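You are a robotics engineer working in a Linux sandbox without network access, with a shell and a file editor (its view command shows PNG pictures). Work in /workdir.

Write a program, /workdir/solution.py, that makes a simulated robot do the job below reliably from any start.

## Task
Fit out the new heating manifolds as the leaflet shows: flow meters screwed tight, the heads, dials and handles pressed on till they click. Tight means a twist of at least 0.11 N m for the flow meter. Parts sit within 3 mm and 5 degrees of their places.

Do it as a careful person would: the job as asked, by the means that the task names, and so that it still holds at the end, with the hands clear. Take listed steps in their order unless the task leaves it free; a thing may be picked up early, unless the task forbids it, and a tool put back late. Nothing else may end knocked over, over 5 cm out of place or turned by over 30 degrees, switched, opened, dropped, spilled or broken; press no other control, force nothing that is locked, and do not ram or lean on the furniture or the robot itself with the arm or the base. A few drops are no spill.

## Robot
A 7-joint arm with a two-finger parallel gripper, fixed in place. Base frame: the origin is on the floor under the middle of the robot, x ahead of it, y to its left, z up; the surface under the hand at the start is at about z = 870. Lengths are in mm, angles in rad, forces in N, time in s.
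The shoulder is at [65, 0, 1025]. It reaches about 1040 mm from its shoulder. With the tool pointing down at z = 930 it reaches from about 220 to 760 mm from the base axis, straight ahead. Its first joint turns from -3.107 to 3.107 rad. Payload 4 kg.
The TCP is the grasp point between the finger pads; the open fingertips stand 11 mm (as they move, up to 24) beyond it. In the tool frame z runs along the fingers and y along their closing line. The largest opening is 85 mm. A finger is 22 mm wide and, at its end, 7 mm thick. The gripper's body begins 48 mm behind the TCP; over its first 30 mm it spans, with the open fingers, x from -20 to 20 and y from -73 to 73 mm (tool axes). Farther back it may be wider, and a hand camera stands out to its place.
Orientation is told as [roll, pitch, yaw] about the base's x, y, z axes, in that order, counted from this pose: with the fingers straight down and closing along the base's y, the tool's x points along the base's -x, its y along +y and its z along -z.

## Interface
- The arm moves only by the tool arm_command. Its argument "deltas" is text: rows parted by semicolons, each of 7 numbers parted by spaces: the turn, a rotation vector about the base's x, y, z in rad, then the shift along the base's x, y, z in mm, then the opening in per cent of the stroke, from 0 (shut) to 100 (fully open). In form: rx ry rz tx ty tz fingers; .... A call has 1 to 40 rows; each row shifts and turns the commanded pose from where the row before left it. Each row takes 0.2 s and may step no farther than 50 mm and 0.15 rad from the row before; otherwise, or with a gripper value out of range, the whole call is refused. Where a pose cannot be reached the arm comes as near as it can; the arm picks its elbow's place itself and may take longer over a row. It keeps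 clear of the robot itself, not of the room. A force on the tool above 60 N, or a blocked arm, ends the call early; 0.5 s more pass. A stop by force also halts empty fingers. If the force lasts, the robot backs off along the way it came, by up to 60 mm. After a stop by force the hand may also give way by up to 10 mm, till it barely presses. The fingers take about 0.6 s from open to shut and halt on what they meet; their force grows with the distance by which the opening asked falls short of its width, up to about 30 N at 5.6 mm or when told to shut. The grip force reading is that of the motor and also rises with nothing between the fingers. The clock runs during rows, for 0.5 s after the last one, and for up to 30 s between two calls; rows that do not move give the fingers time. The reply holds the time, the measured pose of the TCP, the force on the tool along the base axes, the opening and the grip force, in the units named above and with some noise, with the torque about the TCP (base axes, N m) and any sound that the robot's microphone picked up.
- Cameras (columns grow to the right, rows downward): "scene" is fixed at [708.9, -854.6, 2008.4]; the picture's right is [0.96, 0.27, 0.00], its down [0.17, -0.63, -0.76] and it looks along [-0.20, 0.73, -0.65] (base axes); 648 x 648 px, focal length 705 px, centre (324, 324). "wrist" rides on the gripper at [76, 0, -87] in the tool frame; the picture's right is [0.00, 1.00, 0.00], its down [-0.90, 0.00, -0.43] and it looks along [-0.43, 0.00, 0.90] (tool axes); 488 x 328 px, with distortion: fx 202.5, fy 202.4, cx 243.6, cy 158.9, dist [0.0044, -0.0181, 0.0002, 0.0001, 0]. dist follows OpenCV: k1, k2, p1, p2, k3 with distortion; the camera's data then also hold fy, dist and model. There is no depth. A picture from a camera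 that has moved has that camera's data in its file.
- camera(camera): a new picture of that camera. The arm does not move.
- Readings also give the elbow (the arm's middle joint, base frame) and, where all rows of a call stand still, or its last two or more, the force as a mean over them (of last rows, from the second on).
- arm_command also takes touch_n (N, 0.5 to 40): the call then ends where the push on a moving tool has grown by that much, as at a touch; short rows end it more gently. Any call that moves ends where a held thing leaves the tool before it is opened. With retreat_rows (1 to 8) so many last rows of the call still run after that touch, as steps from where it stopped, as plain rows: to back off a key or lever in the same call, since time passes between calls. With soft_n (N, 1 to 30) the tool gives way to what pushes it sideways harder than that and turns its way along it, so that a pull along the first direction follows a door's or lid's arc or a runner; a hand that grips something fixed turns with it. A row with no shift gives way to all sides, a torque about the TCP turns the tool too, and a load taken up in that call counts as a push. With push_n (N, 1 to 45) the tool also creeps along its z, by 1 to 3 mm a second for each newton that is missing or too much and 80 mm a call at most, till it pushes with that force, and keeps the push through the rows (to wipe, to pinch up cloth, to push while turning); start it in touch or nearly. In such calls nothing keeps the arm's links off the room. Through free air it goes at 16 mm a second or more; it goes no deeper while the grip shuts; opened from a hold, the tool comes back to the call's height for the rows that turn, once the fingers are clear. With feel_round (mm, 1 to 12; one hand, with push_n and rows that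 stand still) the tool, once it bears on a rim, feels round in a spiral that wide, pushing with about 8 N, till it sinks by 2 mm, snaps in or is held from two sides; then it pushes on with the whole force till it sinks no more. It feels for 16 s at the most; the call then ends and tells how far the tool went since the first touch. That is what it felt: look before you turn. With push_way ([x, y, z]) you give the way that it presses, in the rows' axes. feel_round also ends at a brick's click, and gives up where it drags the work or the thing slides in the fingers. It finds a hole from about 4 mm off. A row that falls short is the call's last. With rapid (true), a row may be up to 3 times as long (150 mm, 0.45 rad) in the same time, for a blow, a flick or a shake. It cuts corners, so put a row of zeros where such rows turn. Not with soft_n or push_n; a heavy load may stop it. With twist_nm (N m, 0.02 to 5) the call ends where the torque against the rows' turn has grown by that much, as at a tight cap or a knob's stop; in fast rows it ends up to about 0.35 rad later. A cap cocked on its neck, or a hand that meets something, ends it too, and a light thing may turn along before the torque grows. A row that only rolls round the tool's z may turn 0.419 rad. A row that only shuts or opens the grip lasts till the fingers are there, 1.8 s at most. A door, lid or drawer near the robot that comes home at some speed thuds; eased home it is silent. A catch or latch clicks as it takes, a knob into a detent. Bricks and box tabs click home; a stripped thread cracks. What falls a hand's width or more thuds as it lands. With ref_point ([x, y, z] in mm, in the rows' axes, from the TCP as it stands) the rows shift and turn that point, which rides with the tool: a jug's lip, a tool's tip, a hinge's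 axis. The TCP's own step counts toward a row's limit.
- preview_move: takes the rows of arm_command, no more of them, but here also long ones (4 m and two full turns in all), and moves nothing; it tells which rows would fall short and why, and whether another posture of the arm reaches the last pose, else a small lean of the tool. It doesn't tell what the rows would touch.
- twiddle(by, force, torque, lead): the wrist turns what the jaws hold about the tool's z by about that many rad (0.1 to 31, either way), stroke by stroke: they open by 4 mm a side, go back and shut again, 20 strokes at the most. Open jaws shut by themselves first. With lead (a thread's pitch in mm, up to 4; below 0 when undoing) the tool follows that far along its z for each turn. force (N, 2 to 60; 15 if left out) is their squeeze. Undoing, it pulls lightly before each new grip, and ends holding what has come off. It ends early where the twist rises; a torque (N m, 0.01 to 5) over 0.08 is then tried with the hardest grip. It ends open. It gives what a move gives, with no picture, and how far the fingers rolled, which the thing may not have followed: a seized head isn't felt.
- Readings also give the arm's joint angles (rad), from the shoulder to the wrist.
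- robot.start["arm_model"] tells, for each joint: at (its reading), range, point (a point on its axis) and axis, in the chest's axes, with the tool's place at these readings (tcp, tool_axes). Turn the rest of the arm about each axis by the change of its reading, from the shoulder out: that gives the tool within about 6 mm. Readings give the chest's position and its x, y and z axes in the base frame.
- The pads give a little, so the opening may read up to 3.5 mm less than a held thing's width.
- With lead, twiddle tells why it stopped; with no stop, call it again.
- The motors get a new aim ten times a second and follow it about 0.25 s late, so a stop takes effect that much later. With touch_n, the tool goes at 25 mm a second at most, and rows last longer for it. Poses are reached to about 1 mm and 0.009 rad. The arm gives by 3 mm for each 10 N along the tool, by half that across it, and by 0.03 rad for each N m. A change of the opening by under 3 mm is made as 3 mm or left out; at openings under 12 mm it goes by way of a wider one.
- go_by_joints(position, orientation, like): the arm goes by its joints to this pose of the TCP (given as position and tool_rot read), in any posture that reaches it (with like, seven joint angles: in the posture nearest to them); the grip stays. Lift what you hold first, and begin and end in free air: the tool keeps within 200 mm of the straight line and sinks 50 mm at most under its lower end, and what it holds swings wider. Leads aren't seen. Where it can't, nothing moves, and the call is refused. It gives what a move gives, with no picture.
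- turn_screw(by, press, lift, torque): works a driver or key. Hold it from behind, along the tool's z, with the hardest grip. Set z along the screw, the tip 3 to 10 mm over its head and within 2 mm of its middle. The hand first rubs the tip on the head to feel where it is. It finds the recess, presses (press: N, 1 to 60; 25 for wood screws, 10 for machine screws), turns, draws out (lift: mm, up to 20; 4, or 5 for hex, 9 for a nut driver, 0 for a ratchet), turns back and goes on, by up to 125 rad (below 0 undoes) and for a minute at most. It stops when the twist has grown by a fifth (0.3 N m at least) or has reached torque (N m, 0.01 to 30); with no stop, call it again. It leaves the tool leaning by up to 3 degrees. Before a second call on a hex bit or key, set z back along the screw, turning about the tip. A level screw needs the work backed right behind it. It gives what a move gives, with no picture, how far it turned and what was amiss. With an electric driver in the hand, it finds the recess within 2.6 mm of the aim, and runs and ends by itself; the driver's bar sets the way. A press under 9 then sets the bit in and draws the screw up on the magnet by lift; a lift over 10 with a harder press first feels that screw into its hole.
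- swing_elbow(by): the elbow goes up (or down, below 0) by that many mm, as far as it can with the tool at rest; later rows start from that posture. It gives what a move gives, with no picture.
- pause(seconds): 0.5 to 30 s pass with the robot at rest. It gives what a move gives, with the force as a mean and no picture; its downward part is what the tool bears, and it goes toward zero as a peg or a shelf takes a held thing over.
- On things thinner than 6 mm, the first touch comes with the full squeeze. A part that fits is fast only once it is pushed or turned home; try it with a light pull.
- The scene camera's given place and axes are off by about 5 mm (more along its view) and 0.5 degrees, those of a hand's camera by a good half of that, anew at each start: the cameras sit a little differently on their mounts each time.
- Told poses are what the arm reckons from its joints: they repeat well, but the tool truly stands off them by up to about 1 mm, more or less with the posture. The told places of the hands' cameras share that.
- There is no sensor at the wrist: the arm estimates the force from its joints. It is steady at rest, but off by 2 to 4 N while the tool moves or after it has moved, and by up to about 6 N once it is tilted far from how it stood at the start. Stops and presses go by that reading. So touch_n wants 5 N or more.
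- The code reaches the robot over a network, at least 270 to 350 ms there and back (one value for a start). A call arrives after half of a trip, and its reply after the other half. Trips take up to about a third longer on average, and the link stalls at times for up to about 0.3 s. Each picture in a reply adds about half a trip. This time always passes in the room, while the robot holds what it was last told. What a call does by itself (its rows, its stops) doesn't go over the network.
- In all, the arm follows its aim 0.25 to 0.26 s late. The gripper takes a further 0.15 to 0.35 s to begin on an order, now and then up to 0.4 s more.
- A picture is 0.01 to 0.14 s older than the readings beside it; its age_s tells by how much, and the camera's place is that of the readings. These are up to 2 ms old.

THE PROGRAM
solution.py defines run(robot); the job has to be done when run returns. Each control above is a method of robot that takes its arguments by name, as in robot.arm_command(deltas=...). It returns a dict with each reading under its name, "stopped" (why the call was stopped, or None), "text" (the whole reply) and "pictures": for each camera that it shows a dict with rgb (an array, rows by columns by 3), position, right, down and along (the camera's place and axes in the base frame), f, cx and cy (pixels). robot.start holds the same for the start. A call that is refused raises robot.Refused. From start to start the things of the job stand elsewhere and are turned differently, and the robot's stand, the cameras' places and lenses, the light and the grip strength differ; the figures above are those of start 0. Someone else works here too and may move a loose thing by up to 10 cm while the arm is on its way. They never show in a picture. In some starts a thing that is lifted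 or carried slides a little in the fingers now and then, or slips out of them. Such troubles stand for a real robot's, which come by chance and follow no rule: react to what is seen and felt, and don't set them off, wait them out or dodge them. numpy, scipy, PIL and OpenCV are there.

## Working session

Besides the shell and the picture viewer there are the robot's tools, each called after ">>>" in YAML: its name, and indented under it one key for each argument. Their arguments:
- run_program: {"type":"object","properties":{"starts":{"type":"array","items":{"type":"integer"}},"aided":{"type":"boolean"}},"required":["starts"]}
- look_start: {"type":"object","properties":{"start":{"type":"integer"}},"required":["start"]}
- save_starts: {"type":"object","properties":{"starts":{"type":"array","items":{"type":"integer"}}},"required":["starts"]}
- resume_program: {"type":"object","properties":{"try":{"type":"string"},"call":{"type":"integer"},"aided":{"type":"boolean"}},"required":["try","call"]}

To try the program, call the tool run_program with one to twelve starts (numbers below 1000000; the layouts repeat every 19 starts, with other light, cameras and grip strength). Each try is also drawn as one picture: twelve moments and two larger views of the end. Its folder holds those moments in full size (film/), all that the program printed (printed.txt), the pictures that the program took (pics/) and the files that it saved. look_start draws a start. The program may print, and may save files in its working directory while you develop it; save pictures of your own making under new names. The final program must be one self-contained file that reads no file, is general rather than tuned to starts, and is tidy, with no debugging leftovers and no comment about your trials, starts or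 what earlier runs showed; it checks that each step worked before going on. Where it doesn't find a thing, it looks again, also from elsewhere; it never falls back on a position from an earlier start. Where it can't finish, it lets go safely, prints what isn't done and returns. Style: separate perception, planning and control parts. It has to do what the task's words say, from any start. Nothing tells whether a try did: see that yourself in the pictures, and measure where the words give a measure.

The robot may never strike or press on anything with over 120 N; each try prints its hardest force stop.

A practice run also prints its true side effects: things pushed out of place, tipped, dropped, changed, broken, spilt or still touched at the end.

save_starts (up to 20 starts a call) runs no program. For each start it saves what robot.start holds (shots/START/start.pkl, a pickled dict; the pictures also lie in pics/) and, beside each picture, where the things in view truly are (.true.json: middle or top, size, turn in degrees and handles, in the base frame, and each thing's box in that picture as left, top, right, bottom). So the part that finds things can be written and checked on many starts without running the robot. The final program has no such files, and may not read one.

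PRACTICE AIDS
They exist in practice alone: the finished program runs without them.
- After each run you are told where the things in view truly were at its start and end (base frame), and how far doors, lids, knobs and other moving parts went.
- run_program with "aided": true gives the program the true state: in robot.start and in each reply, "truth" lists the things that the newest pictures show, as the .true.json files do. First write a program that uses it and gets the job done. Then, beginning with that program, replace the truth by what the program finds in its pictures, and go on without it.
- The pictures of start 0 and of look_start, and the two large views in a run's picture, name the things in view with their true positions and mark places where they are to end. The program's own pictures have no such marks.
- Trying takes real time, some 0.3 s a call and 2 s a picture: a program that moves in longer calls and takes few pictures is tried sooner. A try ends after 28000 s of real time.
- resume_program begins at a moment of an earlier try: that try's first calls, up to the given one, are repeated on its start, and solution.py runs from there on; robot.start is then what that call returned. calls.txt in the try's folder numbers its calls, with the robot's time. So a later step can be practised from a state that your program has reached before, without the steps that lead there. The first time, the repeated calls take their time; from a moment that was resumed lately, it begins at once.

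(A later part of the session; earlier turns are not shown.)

>>> run_program:
  starts: [286,287,288,289]

```text
start 286: the program ran to its end; ended at 2560 s after 1020 calls; force stops 0; side effects: none; picture: runs/059_start286/film.png
truly, at the start (base frame, mm): valve insert middle [430.0, 189.0, 888.0], turned 83.0 degrees; valve insert middle [653.0, -65.0, 888.0], turned -166.0 degrees; valve insert middle [425.0, -41.0, 888.0], turned 156.0 degrees; valve insert middle [508.0, 364.0, 888.0], turned -81.0 degrees; flow meter middle [689.0, 103.0, 883.0], turned 162.0 degrees; valve head middle [598.0, -433.0, 890.0], turned -116.0 degrees; flow meter middle [643.0, 231.0, 883.0], turned -140.0 degrees; valve head middle [474.0, -605.0, 890.0], turned -48.0 degrees; flow meter middle [620.0, 95.0, 883.0], turned 82.0 degrees; valve head middle [464.0, -364.0, 890.0], turned 149.0 degrees; flow meter middle [652.0, 185.0, 883.0], turned 159.0 degrees; valve head middle [510.0, -506.0, 890.0], turned -88.0 degrees; dial thermometer middle [574.0, 306.0, 894.0], turned -128.0 degrees; wing handle middle [709.0, -486.0, 878.0], turned 141.0 degrees; dial thermometer middle [533.0, 60.0, 898.0], turned 160.0 degrees; wing handle middle [602.0, -673.0, 878.0], turned 124.0 degrees
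truly, at the end (base frame, mm): flow meter middle [492.0, -185.0, 967.0], turned 41.0 degrees; valve head middle [576.0, -160.0, 964.0], turned 135.0 degrees; flow meter middle [492.0, -135.0, 967.0], turned 42.0 degrees; valve head middle [576.0, -210.0, 964.0], turned 17.0 degrees; flow meter middle [492.0, -235.0, 967.0], turned -38.0 degrees; valve head middle [576.0, -110.0, 964.0], turned -52.0 degrees; flow meter middle [492.0, -85.0, 967.0], turned 149.0 degrees; valve head middle [576.0, -260.0, 964.0], turned -49.0 degrees; dial thermometer middle [492.0, -27.0, 946.0], turned 112.0 degrees; wing handle middle [492.0, 38.0, 950.0], turned -91.0 degrees; dial thermometer middle [576.0, -27.0, 946.0], turned -1.0 degrees; wing handle middle [576.0, 38.0, 950.0], turned -90.0 degrees; brackets drawer middle [896.0, -46.0, 1063.0], slid to 0.0 (shut 0.0, open 160.0); dowels drawer middle [896.0, -46.0, 1145.0], slid to 0.0 (shut 0.0, open 160.0); coach screws drawer middle [896.0, -46.0, 981.0], slid to 0.0 (shut 0.0, open 160.0); nickel bars drawer middle [896.0, 131.0, 1063.0], slid to 0.0 (shut 0.0, open 160.0)
truly, parts that move: brackets drawer slides from 0 (shut) to 160 (open) mm: 0 at the start, 0 to 0 on the way, 0 at the end; dowels drawer slides from 0 (shut) to 160 (open) mm: 0 at the start, 0 to 0 on the way, 0 at the end; coach screws drawer slides from 0 (shut) to 160 (open) mm: 0 at the start, 0 to 0 on the way, 0 at the end; nickel bars drawer slides from 0 (shut) to 160 (open) mm: 0 at the start, 0 to 0 on the way, 0 at the end
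Setback: the part slipped out of the fingers.
Setback: the part slipped out of the fingers.
Setback: the part slipped out of the fingers.
Setback: the part slipped out of the fingers.
Setback: the part slipped out of the fingers.
Setback: the part slipped out of the fingers.
All parts are fitted.

start 287: the program ran to its end; ended at 2005 s after 754 calls; force stops 0; side effects: none; picture: runs/059_start287/film.png
truly, at the start (base frame, mm): valve insert middle [553.0, 337.0, 888.0], turned -16.0 degrees; valve insert middle [360.0, 452.0, 888.0], turned 124.0 degrees; valve insert middle [278.0, 203.0, 888.0], turned -101.0 degrees; valve insert middle [611.0, 293.0, 888.0], turned 103.0 degrees; flow meter middle [392.0, 73.0, 915.0], turned -1.0 degrees; valve head middle [482.0, -338.0, 890.0], turned 113.0 degrees; flow meter middle [524.0, 225.0, 883.0], turned 16.0 degrees; valve head middle [387.0, -437.0, 890.0], turned -99.0 degrees; flow meter middle [546.0, 30.0, 883.0], turned -74.0 degrees; valve head middle [313.0, -479.0, 890.0], turned -158.0 degrees; flow meter middle [271.0, 353.0, 883.0], turned 101.0 degrees; valve head middle [351.0, -266.0, 890.0], turned -161.0 degrees; dial thermometer middle [423.0, 460.0, 886.0], turned -2.0 degrees; wing handle middle [609.0, -545.0, 878.0], turned -14.0 degrees; dial thermometer middle [299.0, 473.0, 886.0], turned 150.0 degrees; wing handle middle [408.0, -588.0, 878.0], turned 157.0 degrees
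truly, at the end (base frame, mm): flow meter middle [342.0, 15.0, 967.0], turned 132.0 degrees; valve head middle [426.0, -160.0, 964.0], turned -56.0 degrees; flow meter middle [342.0, -85.0, 967.0], turned 52.0 degrees; valve head middle [426.0, -60.0, 964.0], turned -49.0 degrees; flow meter middle [342.0, -35.0, 967.0], turned 55.0 degrees; valve head middle [426.0, -110.0, 964.0], turned 133.0 degrees; flow meter middle [342.0, -135.0, 967.0], turned -153.0 degrees; valve head middle [426.0, -10.0, 964.0], turned 176.0 degrees; dial thermometer middle [342.0, 73.0, 946.0], turned -18.0 degrees; wing handle middle [342.0, 138.0, 950.0], turned -90.0 degrees; dial thermometer middle [426.0, 73.0, 946.0], turned 26.0 degrees; wing handle middle [426.0, 138.0, 950.0], turned 90.0 degrees; nickel bars drawer middle [746.0, 231.0, 1063.0], slid to 0.0 (shut 0.0, open 160.0); brass pulls drawer middle [746.0, 231.0, 1145.0], slid to 0.0 (shut 0.0, open 160.0); brackets drawer middle [746.0, 54.0, 1063.0], slid to 0.0 (shut 0.0, open 160.0); dowels drawer middle [746.0, 54.0, 1145.0], slid to 0.0 (shut 0.0, open 160.0)
truly, parts that move: nickel bars drawer slides from 0 (shut) to 160 (open) mm: 0 at the start, 0 to 0 on the way, 0 at the end; brass pulls drawer slides from 0 (shut) to 160 (open) mm: 0 at the start, 0 to 0 on the way, 0 at the end; brackets drawer slides from 0 (shut) to 160 (open) mm: 0 at the start, 0 to 0 on the way, 0 at the end; dowels drawer slides from 0 (shut) to 160 (open) mm: 0 at the start, 0 to 0 on the way, 0 at the end
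Setback: the valve insert is not where it was.
All parts are fitted.

start 288: the program ran to its end; ended at 2371 s after 918 calls; force stops 0; side effects: none; picture: runs/059_start288/film.png
truly, at the start (base frame, mm): valve insert middle [441.0, 460.0, 888.0], turned 117.0 degrees; valve insert middle [630.0, 127.0, 888.0], turned -172.0 degrees; valve insert middle [614.0, 323.0, 888.0], turned -84.0 degrees; valve insert middle [376.0, 468.0, 888.0], turned 128.0 degrees; flow meter middle [529.0, 21.0, 883.0], turned -96.0 degrees; valve head middle [417.0, -406.0, 890.0], turned -81.0 degrees; flow meter middle [569.0, 392.0, 883.0], turned -55.0 degrees; valve head middle [552.0, -248.0, 890.0], turned -112.0 degrees; flow meter middle [536.0, -72.0, 883.0], turned -6.0 degrees; valve head middle [428.0, -536.0, 890.0], turned 92.0 degrees; flow meter middle [598.0, -11.0, 883.0], turned -67.0 degrees; valve head middle [519.0, -377.0, 890.0], turned 32.0 degrees; dial thermometer middle [365.0, 204.0, 883.0], turned 74.0 degrees; wing handle middle [361.0, -512.0, 878.0], turned 170.0 degrees; dial thermometer middle [593.0, 195.0, 886.0], turned -49.0 degrees; wing handle middle [451.0, -296.0, 878.0], turned 52.0 degrees
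truly, at the end (base frame, mm): flow meter middle [392.0, 15.0, 967.0], turned -177.0 degrees; valve head middle [476.0, -110.0, 964.0], turned 31.0 degrees; flow meter middle [392.0, -135.0, 967.0], turned 136.0 degrees; valve head middle [476.0, -10.0, 964.0], turned -167.0 degrees; flow meter middle [392.0, -85.0, 967.0], turned -59.0 degrees; valve head middle [476.0, -160.0, 964.0], turned 55.0 degrees; flow meter middle [392.0, -35.0, 967.0], turned -5.0 degrees; valve head middle [476.0, -60.0, 964.0], turned -95.0 degrees; dial thermometer middle [392.0, 73.0, 946.0], turned 75.0 degrees; wing handle middle [392.0, 138.0, 950.0], turned 90.0 degrees; dial thermometer middle [476.0, 73.0, 946.0], turned 106.0 degrees; wing handle middle [476.0, 138.0, 950.0], turned 90.0 degrees; nickel bars drawer middle [796.0, 231.0, 1063.0], slid to 0.0 (shut 0.0, open 160.0); brass pulls drawer middle [796.0, 231.0, 1145.0], slid to 0.0 (shut 0.0, open 160.0); brackets drawer middle [796.0, 54.0, 1063.0], slid to 0.0 (shut 0.0, open 160.0); dowels drawer middle [796.0, 54.0, 1145.0], slid to 0.0 (shut 0.0, open 160.0)
truly, parts that move: keys drawer slides from 0 (shut) to 160 (open) mm: -0 at the start, -0 to -0 on the way, -0 at the end; nickel bars drawer slides from 0 (shut) to 160 (open) mm: 0 at the start, 0 to 0 on the way, 0 at the end; brackets drawer slides from 0 (shut) to 160 (open) mm: 0 at the start, 0 to 0 on the way, 0 at the end; coach screws drawer slides from 0 (shut) to 160 (open) mm: 0 at the start, 0 to 0 on the way, 0 at the end; blocks drawer slides from 0 (shut) to 160 (open) mm: 0 at the start, 0 to 0 on the way, 0 at the end; mirror plates drawer slides from 0 (shut) to 160 (open) mm: 0 at the start, 0 to 0 on the way, 0 at the end; inserts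 drawer slides from 0 (shut) to 160 (open) mm: 0 at the start, 0 to 0 on the way, 0 at the end; mending drawer slides from 0 (shut) to 160 (open) mm: 0 at the start, 0 to 0 on the way, 0 at the end
Setback: the part slipped out of the fingers.
Setback: the part slipped out of the fingers.
Setback: the part slipped out of the fingers.
Setback: the part slipped out of the fingers.
All parts are fitted.

start 289: the program ran to its end; ended at 3023 s after 1227 calls; force stops 0; side effects: none; picture: runs/059_start289/film.png
truly, at the start (base frame, mm): valve insert middle [377.0, 401.0, 888.0], turned 130.0 degrees; valve insert middle [489.0, 464.0, 888.0], turned -137.0 degrees; valve insert middle [382.0, 306.0, 888.0], turned -106.0 degrees; valve insert middle [652.0, 83.0, 888.0], turned 95.0 degrees; flow meter middle [599.0, 284.0, 883.0], turned -118.0 degrees; valve head middle [593.0, -71.0, 890.0], turned -135.0 degrees; flow meter middle [492.0, 93.0, 895.0], turned 93.0 degrees; valve head middle [419.0, -497.0, 890.0], turned 84.0 degrees; flow meter middle [581.0, 386.0, 883.0], turned -85.0 degrees; valve head middle [560.0, -397.0, 890.0], turned -136.0 degrees; flow meter middle [609.0, 235.0, 883.0], turned 65.0 degrees; valve head middle [540.0, -497.0, 890.0], turned -112.0 degrees; dial thermometer middle [388.0, 111.0, 886.0], turned -171.0 degrees; wing handle middle [486.0, -582.0, 878.0], turned 144.0 degrees; dial thermometer middle [420.0, 514.0, 886.0], turned -157.0 degrees; wing handle middle [530.0, -298.0, 878.0], turned 44.0 degrees
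truly, at the end (base frame, mm): flow meter middle [442.0, 15.0, 967.0], turned 167.0 degrees; valve head middle [526.0, -10.0, 964.0], turned 7.0 degrees; flow meter middle [442.0, -35.0, 967.0], turned -74.0 degrees; valve head middle [526.0, -60.0, 964.0], turned 122.0 degrees; flow meter middle [442.0, -135.0, 967.0], turned -129.0 degrees; valve head middle [526.0, -160.0, 964.0], turned 147.0 degrees; flow meter middle [442.0, -85.0, 967.0], turned 89.0 degrees; valve head middle [526.0, -110.0, 963.0], turned 135.0 degrees; dial thermometer middle [442.0, 73.0, 946.0], turned 149.0 degrees; wing handle middle [442.0, 138.0, 950.0], turned 90.0 degrees; dial thermometer middle [526.0, 73.0, 946.0], turned -114.0 degrees; wing handle middle [526.0, 138.0, 950.0], turned -90.0 degrees; brackets drawer middle [846.0, 54.0, 1063.0], slid to 0.0 (shut 0.0, open 160.0); dowels drawer middle [846.0, 54.0, 1145.0], slid to 0.0 (shut 0.0, open 160.0); coach screws drawer middle [846.0, 54.0, 981.0], slid to 0.0 (shut 0.0, open 160.0); nickel bars drawer middle [846.0, 231.0, 1063.0], slid to 0.0 (shut 0.0, open 160.0)
truly, parts that move: brackets drawer slides from 0 (shut) to 160 (open) mm: 0 at the start, 0 to 0 on the way, 0 at the end; dowels drawer slides from 0 (shut) to 160 (open) mm: 0 at the start, 0 to 0 on the way, 0 at the end; coach screws drawer slides from 0 (shut) to 160 (open) mm: 0 at the start, 0 to 0 on the way, 0 at the end; nickel bars drawer slides from 0 (shut) to 160 (open) mm: 0 at the start, 0 to 0 on the way, 0 at the end
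Setback: the valve insert is not where it was.
Setback: the part slipped out of the fingers.
Setback: the part slipped out of the fingers.
Setback: the part slipped out of the fingers.
Setback: the part slipped out of the fingers.
Setback: the part slipped out of the fingers.
Setback: the part slipped out of the fingers.
Setback: the part slipped out of the fingers.
Setback: the part slipped out of the fingers.
Setback: the part slipped out of the fingers.
Setback: the flow meter has twisted in the fingers.
Setback: the part slipped out of the fingers.
Setback: the part slipped out of the fingers.
All parts are fitted.
```

```bash
cd /workdir && grep -nEi "truth|pickle|open\(|imwrite|\.save|debug|todo|trial|earlier run|start [0-9]|np\.load|import " solution.py | head -40; echo ---; grep -n "print(" solution.py; echo ---; grep -nE "^# |^class |^def run" solution.py | head -120; python -m pyflakes solution.py 2>&1 | head
```

```text
10:import itertools
11:from contextlib import suppress
12:from dataclasses import dataclass, field, replace
13:from functools import cached_property, lru_cache, partial
15:import cv2
16:import numpy as np
17:from scipy import ndimage
18:from scipy.linalg import block_diag
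19:from scipy.optimize import least_squares
20:from scipy.spatial.transform import Rotation
---
3046:            print(f'Setback: {trouble}.')
3137:        print(f'Stopped: {trouble}.')
3141:        print('Not fitted: ' + ', '.join(undone) + '.' if undone else 'All parts are fitted.')
---
22:# =============================================================================
23:# Geometry
24:# =============================================================================
121:class Solid:
303:# =============================================================================
304:# Models
305:# =============================================================================
307:# --- The manifolds. Their frame lies on the bench midway between the dial
308:# --- pockets; x points from the flow bar to the return bar, y to the ball valves.
339:# --- The drilled block. Its frame lies on the bench under the first row of holes.
345:# --- The bench. Its frame lies on the front edge, with x across the top.
362:# --- The parts. A part's z runs up from the end that goes on the manifold.
366:class Waist:
377:class Kind:
483:class Part:
515:class Seat:
550:# --- The mast on the robot's stand, in the base frame.
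555:# --- The hand, in the tool frame.
613:# =============================================================================
614:# Perception: pictures
615:# =============================================================================
627:class Lens:
659:# How much a pixel looks like a material (0 to 1), from its redness, yellowness and
660:# brightness against the wood. The last one serves to find holes.
695:class View:
807:# =============================================================================
808:# Perception: the manifolds, the block and the bench
809:# =============================================================================
867:# A ring is a centre, the picture layer that shows it, and bands of (from, to, weight) in radius.
994:class Site:
1104:class Relief:
1127:# =============================================================================
1128:# Perception: the parts
1129:# =============================================================================
1135:class Evidence:
1605:# =============================================================================
1606:# Planning: postures, routes and points of view
1607:# =============================================================================
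1609:class Kinematics:
1748:class Router:
1886:# =============================================================================
1887:# Planning: grips, and where to take a part with each
1888:# =============================================================================
1891:class Grip:
1981:class Landing:
1991:class Pick:
2003:class Shove:
2016:class Planner:
2389:# =============================================================================
2390:# Control: the arm
2391:# =============================================================================
2393:class Trouble(Exception):
2397:class Refusal(Trouble):
2401:class Slip(Trouble):
2405:class Miss(Trouble):
2412:class Arm:
2507:class Pilot:
2578:# =============================================================================
2579:# Control: looking round, taking, setting down and fastening
2580:# =============================================================================
2582:class Lookout:
2725:class Hand:
2981:# =============================================================================
2982:# The job
2983:# =============================================================================
2985:class Job:
3132:def run(robot):
python3.13: No module named pyflakes
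```

```bash
cd /workdir && for d in runs/057_* runs/058_* runs/059_*; do echo "$d slips=$(grep -c 'slipped out' $d/printed.txt) other=$(grep Setback $d/printed.txt | grep -vc 'slipped out') $(tail -1 $d/printed.txt)"; done; cat runs/05[789]_*/printed.txt | sort | uniq -c; sed -n 2505,2577p solution.py; sed -n 2981,3141p solution.py
```

```text
runs/057_start270 slips=0 other=0 All parts are fitted.
runs/057_start271 slips=2 other=0 All parts are fitted.
runs/057_start272 slips=0 other=1 All parts are fitted.
runs/057_start273 slips=0 other=0 All parts are fitted.
runs/057_start274 slips=4 other=1 All parts are fitted.
runs/057_start275 slips=0 other=1 All parts are fitted.
runs/057_start276 slips=1 other=1 All parts are fitted.
runs/057_start277 slips=3 other=1 All parts are fitted.
runs/058_start278 slips=0 other=0 All parts are fitted.
runs/058_start279 slips=0 other=0 All parts are fitted.
runs/058_start280 slips=0 other=1 All parts are fitted.
runs/058_start281 slips=0 other=0 All parts are fitted.
runs/058_start282 slips=2 other=0 All parts are fitted.
runs/058_start283 slips=0 other=0 All parts are fitted.
runs/058_start284 slips=0 other=1 All parts are fitted.
runs/058_start285 slips=0 other=1 All parts are fitted.
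runs/059_start286 slips=6 other=0 All parts are fitted.
runs/059_start287 slips=0 other=1 All parts are fitted.
runs/059_start288 slips=4 other=0 All parts are fitted.
runs/059_start289 slips=11 other=2 All parts are fitted.
     20 All parts are fitted.
      1 Setback: the flow meter did not go on.
      1 Setback: the flow meter has twisted in the fingers.
      1 Setback: the flow meter is hard to get at; others go first.
      1 Setback: the flow meter is not where it was.
     33 Setback: the part slipped out of the fingers.
      1 Setback: the red handle is not where it was.
      1 Setback: the valve head is not where it was.
      1 Setback: the valve insert did not go on.
      4 Setback: the valve insert is not where it was.


class Pilot:
    """Takes the arm through free air."""

    def __init__(self, arm, router):
        self.arm, self.router, self.kinematics = arm, router, router.kinematics
        self.cargo = None

    @property
    def points(self):
        """What rides with the tool."""
        return hand_points(self.arm.asked, True)[0] if self.cargo is None else self.cargo

    def rise(self):
        goal = self.router.aloft(self.arm.tool, self.points)
        if norm((goal - self.arm.tool)[:3, 3]) > 1:
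            self.arm.glide(goal)

    def travel(self, posture):
        """Takes the arm to a posture. Where the robot refuses a way, it tries another in shorter strides."""
        for stride in (1.1, 0.6, 0.35):
            self.rise()
            route = self.router.route(self.arm.joints, posture, self.points)
            if not route:
                raise Trouble('no way through the air')
            with suppress(Refusal):
                for goal in route:
                    self.swing(goal, stride)
                return
        self.kinematics.bar(posture)
        raise Trouble('every way through the air was refused')

    def swing(self, goal, stride):
        """Turns the joints evenly to a posture. If the arm meets something, it takes its last stride back."""
        start = self.arm.joints
        postures = np.linspace(start, goal, int(np.abs(goal - start).max() / stride) + 2)
        for before, after in zip(postures, postures[1:]):
            self.arm.swing(self.kinematics.forward(after)[0], after)
            if self.arm.stopped:
                reason = self.arm.stopped
                with suppress(Refusal):
                    self.arm.swing(self.kinematics.forward(before)[0], before)
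                raise Trouble(f'the arm was stopped: {reason}')

    def approach(self, posture, path, opening=None):
        """Goes to the head of a path, and along it to the pose close by its end."""
        if opening is not None:
            self.arm.set_opening(opening)
        self.travel(posture)
        if not self.arm.reach(path[0], path[1]):
            raise Trouble('the hand did not get there')

    def ferry(self, posture, path):
        """Like `approach`, with a part in the fingers: low over the bench, if there is such a way."""
        arm = self.arm
        way = self.router.low_way((arm.tool, path[1]), (arm.joints, posture), self.points)
        if way is None or not (arm.reach(way[0]) and arm.reach(*way) and arm.reach(path[1])):
            self.approach(posture, path)

    def view(self, target, distance, side=Z, upward=None, blockers=()):
        """Takes a picture of a point, or returns None if there is no place to take it from."""
        self.rise()
        postures = self.router.outlooks(target, distance, self.arm.joints, self.points, side, upward, blockers)
        for posture in itertools.islice(postures, 0, 20, 4):
            try:
                self.travel(posture)
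                return self.arm.look()
            except Trouble:
                continue
        return None


# =============================================================================
# The job
# =============================================================================

class Job:
    """Takes the steps of the leaflet in their order, and deals with what goes wrong."""

    TRIES = 18      # picks for one seat
    AWKWARD = 20    # the cost of a pick from which on a part had better be pushed into the open

    def __init__(self, robot):
        self.arm, self.site = Arm(robot), Site()
        kinematics = Kinematics(robot.start)
        router = Router(kinematics, self.site)
        self.planner = Planner(kinematics, self.site, router)
        self.pilot = Pilot(self.arm, router)
        self.lookout = Lookout(self.pilot, self.site)
        self.hand = Hand(self.pilot, self.planner, self.site)
        self.suspects = []      # seats on which a fallen part may lie askew

    def advance(self, part, seat):
        """Takes a part one step nearer to its seat or, with none, to a handier place."""
        views = self.lookout.inspect(part)
        if part not in self.site.parts:
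            raise Trouble(f'the {part.kind.name} is not where it was')
        pick = self.planner.pick(part, seat)
        if pick is None or (pick.cost > self.AWKWARD and part.setbacks < 3):
            if not part.setbacks:
                raise Trouble(f'the {part.kind.name} is hard to get at; others go first')
            shove = self.planner.shove(part, pick.cost - 2 if pick else np.inf)
            if shove:
                part.setbacks += 1
                self.hand.shove(part, shove)
                return
        if pick is None:
            raise Trouble(f'no grip on the {part.kind.name}')
        self.hand.take(part, pick, views)
        if seat and pick.grip.fitting:
            seat.visited = True
        landing = self.hand.carry(pick.landing, seat)
        if landing.manner == 'fit':
            self.hand.fit(landing)
            self.site.fill(seat, part)
            self.lookout.check_seats([seat], [self.arm.look()])
        else:
            self.hand.set_down(landing)

    def trawl(self, part, seat):
        """Takes whatever lies on a seat away to the bench, by feel."""
        if clearance([solid for other in self.site.loose if not other.doubtful for solid in other.solids],
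                     seat.top + 5 * Z) < 3:
            return
        self.site.parts = [other for other in self.site.parts
                           if not other.doubtful or other.fitted or norm(other.middle - seat.top) > 50]
        pick = self.planner.blind_pick(part)
        if pick:
            self.pilot.approach(pick.posture, pick.path, pick.opening)
            if self.hand.grasp(part, pick):
                self.suspects.clear()
                self.hand.set_down(self.hand.carry(pick.landing, None))

    def attempt(self, step, part, seat=None):
        try:
            step(part, seat)
        except Trouble as trouble:
            print(f'Setback: {trouble}.')
            part.setbacks += 1
            if isinstance(trouble, Miss):
                self.suspects.append(seat)
            self.recover(part)

    def recover(self, part):
        """Frees the hand after a step went wrong, and finds out where the part has got to."""
        if self.arm.holding:
            with suppress(Trouble):
                self.hand.put_aside()
        fallen = self.hand.part is not None
        spot = self.arm.tool[:3, 3] if fallen else part.middle
        self.hand.hold(None, None)
        with suppress(Trouble):
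            self.pilot.rise()
            if fallen or part.kind in self.site.missing():
                self.arm.set_opening(STROKE)
                self.arm.send('pause', seconds=2)
                self.lookout.look_round(spot, part.kind)
        if fallen and part.kind in self.site.missing():
            self.suspects += self.site.seats_round(spot, 75)

    def clear_seats(self, kind):
        while self.suspects:
            seat = self.suspects.pop(0)
            if seat.vacant:
                self.attempt(self.trawl, Part(kind, pose(seat.top)), seat)

    def hemmed_in(self, part):
        """Whether a part will be hard to get at once the manifolds are partly fitted."""
        return part.kind is not INSERT and self.site.from_plate(part) < (50 if part.tilt > 0.3 else 10)

    def make_room(self):
        for _ in range(self.TRIES):
            parts = [part for part in self.site.loose if self.hemmed_in(part) and part.setbacks < 6]
            if parts:
                self.attempt(self.advance, min(parts, key=lambda part: part.setbacks))

    @staticmethod
    def bother(part):
        return part.setbacks / 2 + 2 * (part.tilt > 0.3) + 3 * part.doubtful - part.merit

    def fill(self, seat):
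        searches = 0
        for _ in range(self.TRIES):
            self.clear_seats(seat.kind)
            parts = [part for part in self.site.loose if part.kind is seat.kind
                     and (not part.doubtful or part.setbacks <= 2 * searches or searches == 3)]
            if not seat.vacant or (not parts and searches == 3):
                return
            if parts:
                self.attempt(self.advance, min(parts, key=self.bother), seat)
            else:
                searches += 1
                self.lookout.search(seat.kind)
                if searches == 2 and seat.kind in self.site.missing():
                    self.suspects += self.site.seats_round(seat.top, np.inf)

    def work(self):
        self.lookout.set_up()
        self.make_room()
        for _ in range(2):
            for seat in self.site.seats:
                self.fill(seat)
            self.lookout.check_all_seats()
            if not self.undone():
                return

    def undone(self):
        seats = self.site.seats or seats_on(np.eye(4))
        return [seat.kind.name for seat in seats if seat.part is None]

    def stand_back(self):
        """Leaves the hand empty, open and well clear of the work."""
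        if self.arm.holding:
            with suppress(Trouble):
                self.hand.put_aside()
        self.hand.hold(None, None)
        if self.site.bench is not None:
            with suppress(Trouble):
                self.pilot.rise()
                self.arm.shift(Z * 40, touch_n=15)
                self.arm.set_opening(STROKE)


def run(robot):
    job = Job(robot)
    try:
        job.work()
    except Trouble as trouble:
        print(f'Stopped: {trouble}.')
    finally:
        job.stand_back()
        undone = job.undone()
        print('Not fitted: ' + ', '.join(undone) + '.' if undone else 'All parts are fitted.')
```

View /workdir/runs/059_start289/film.png

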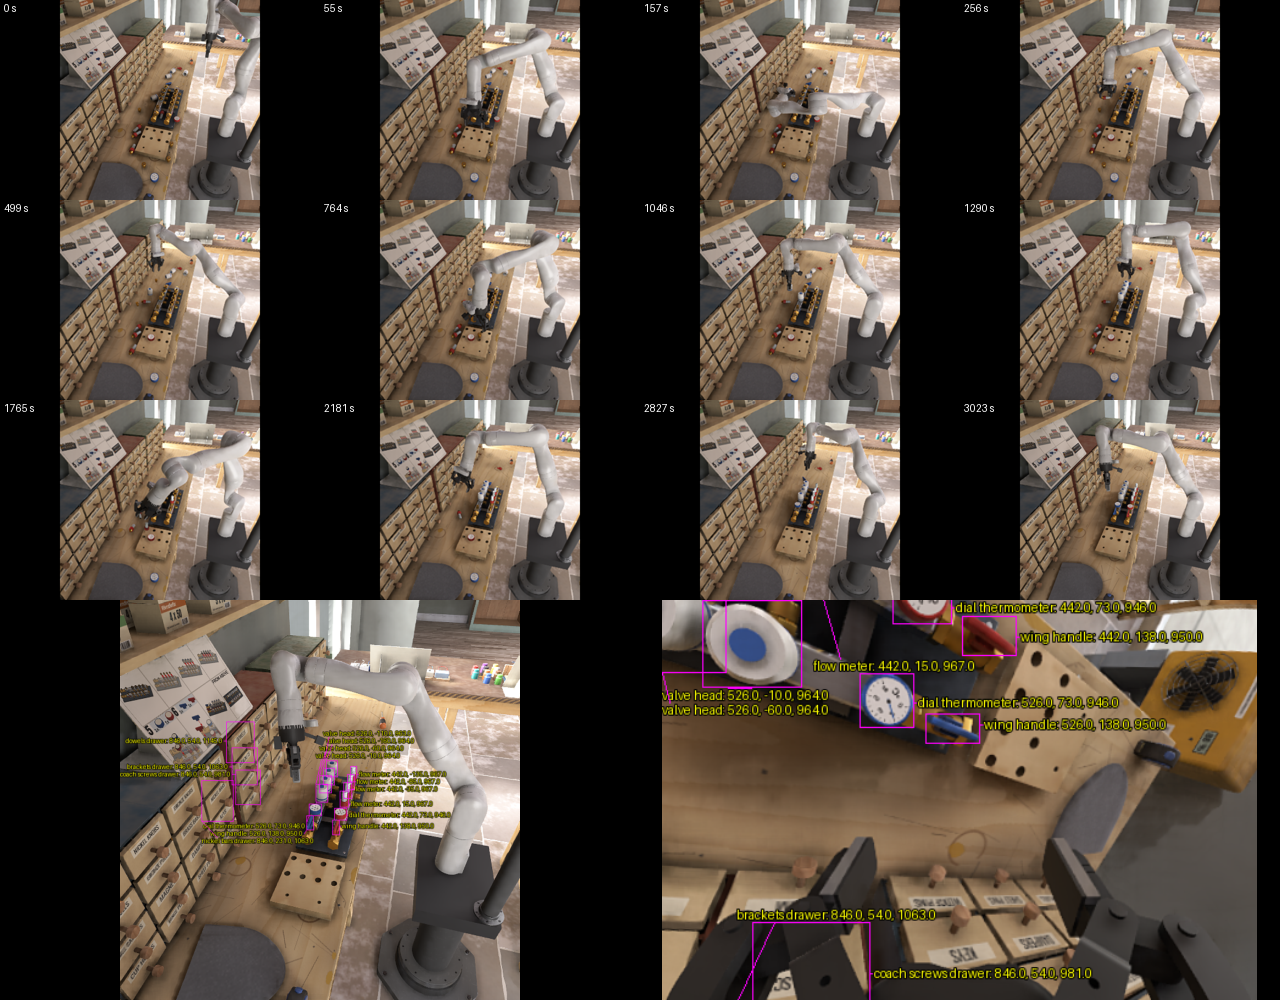

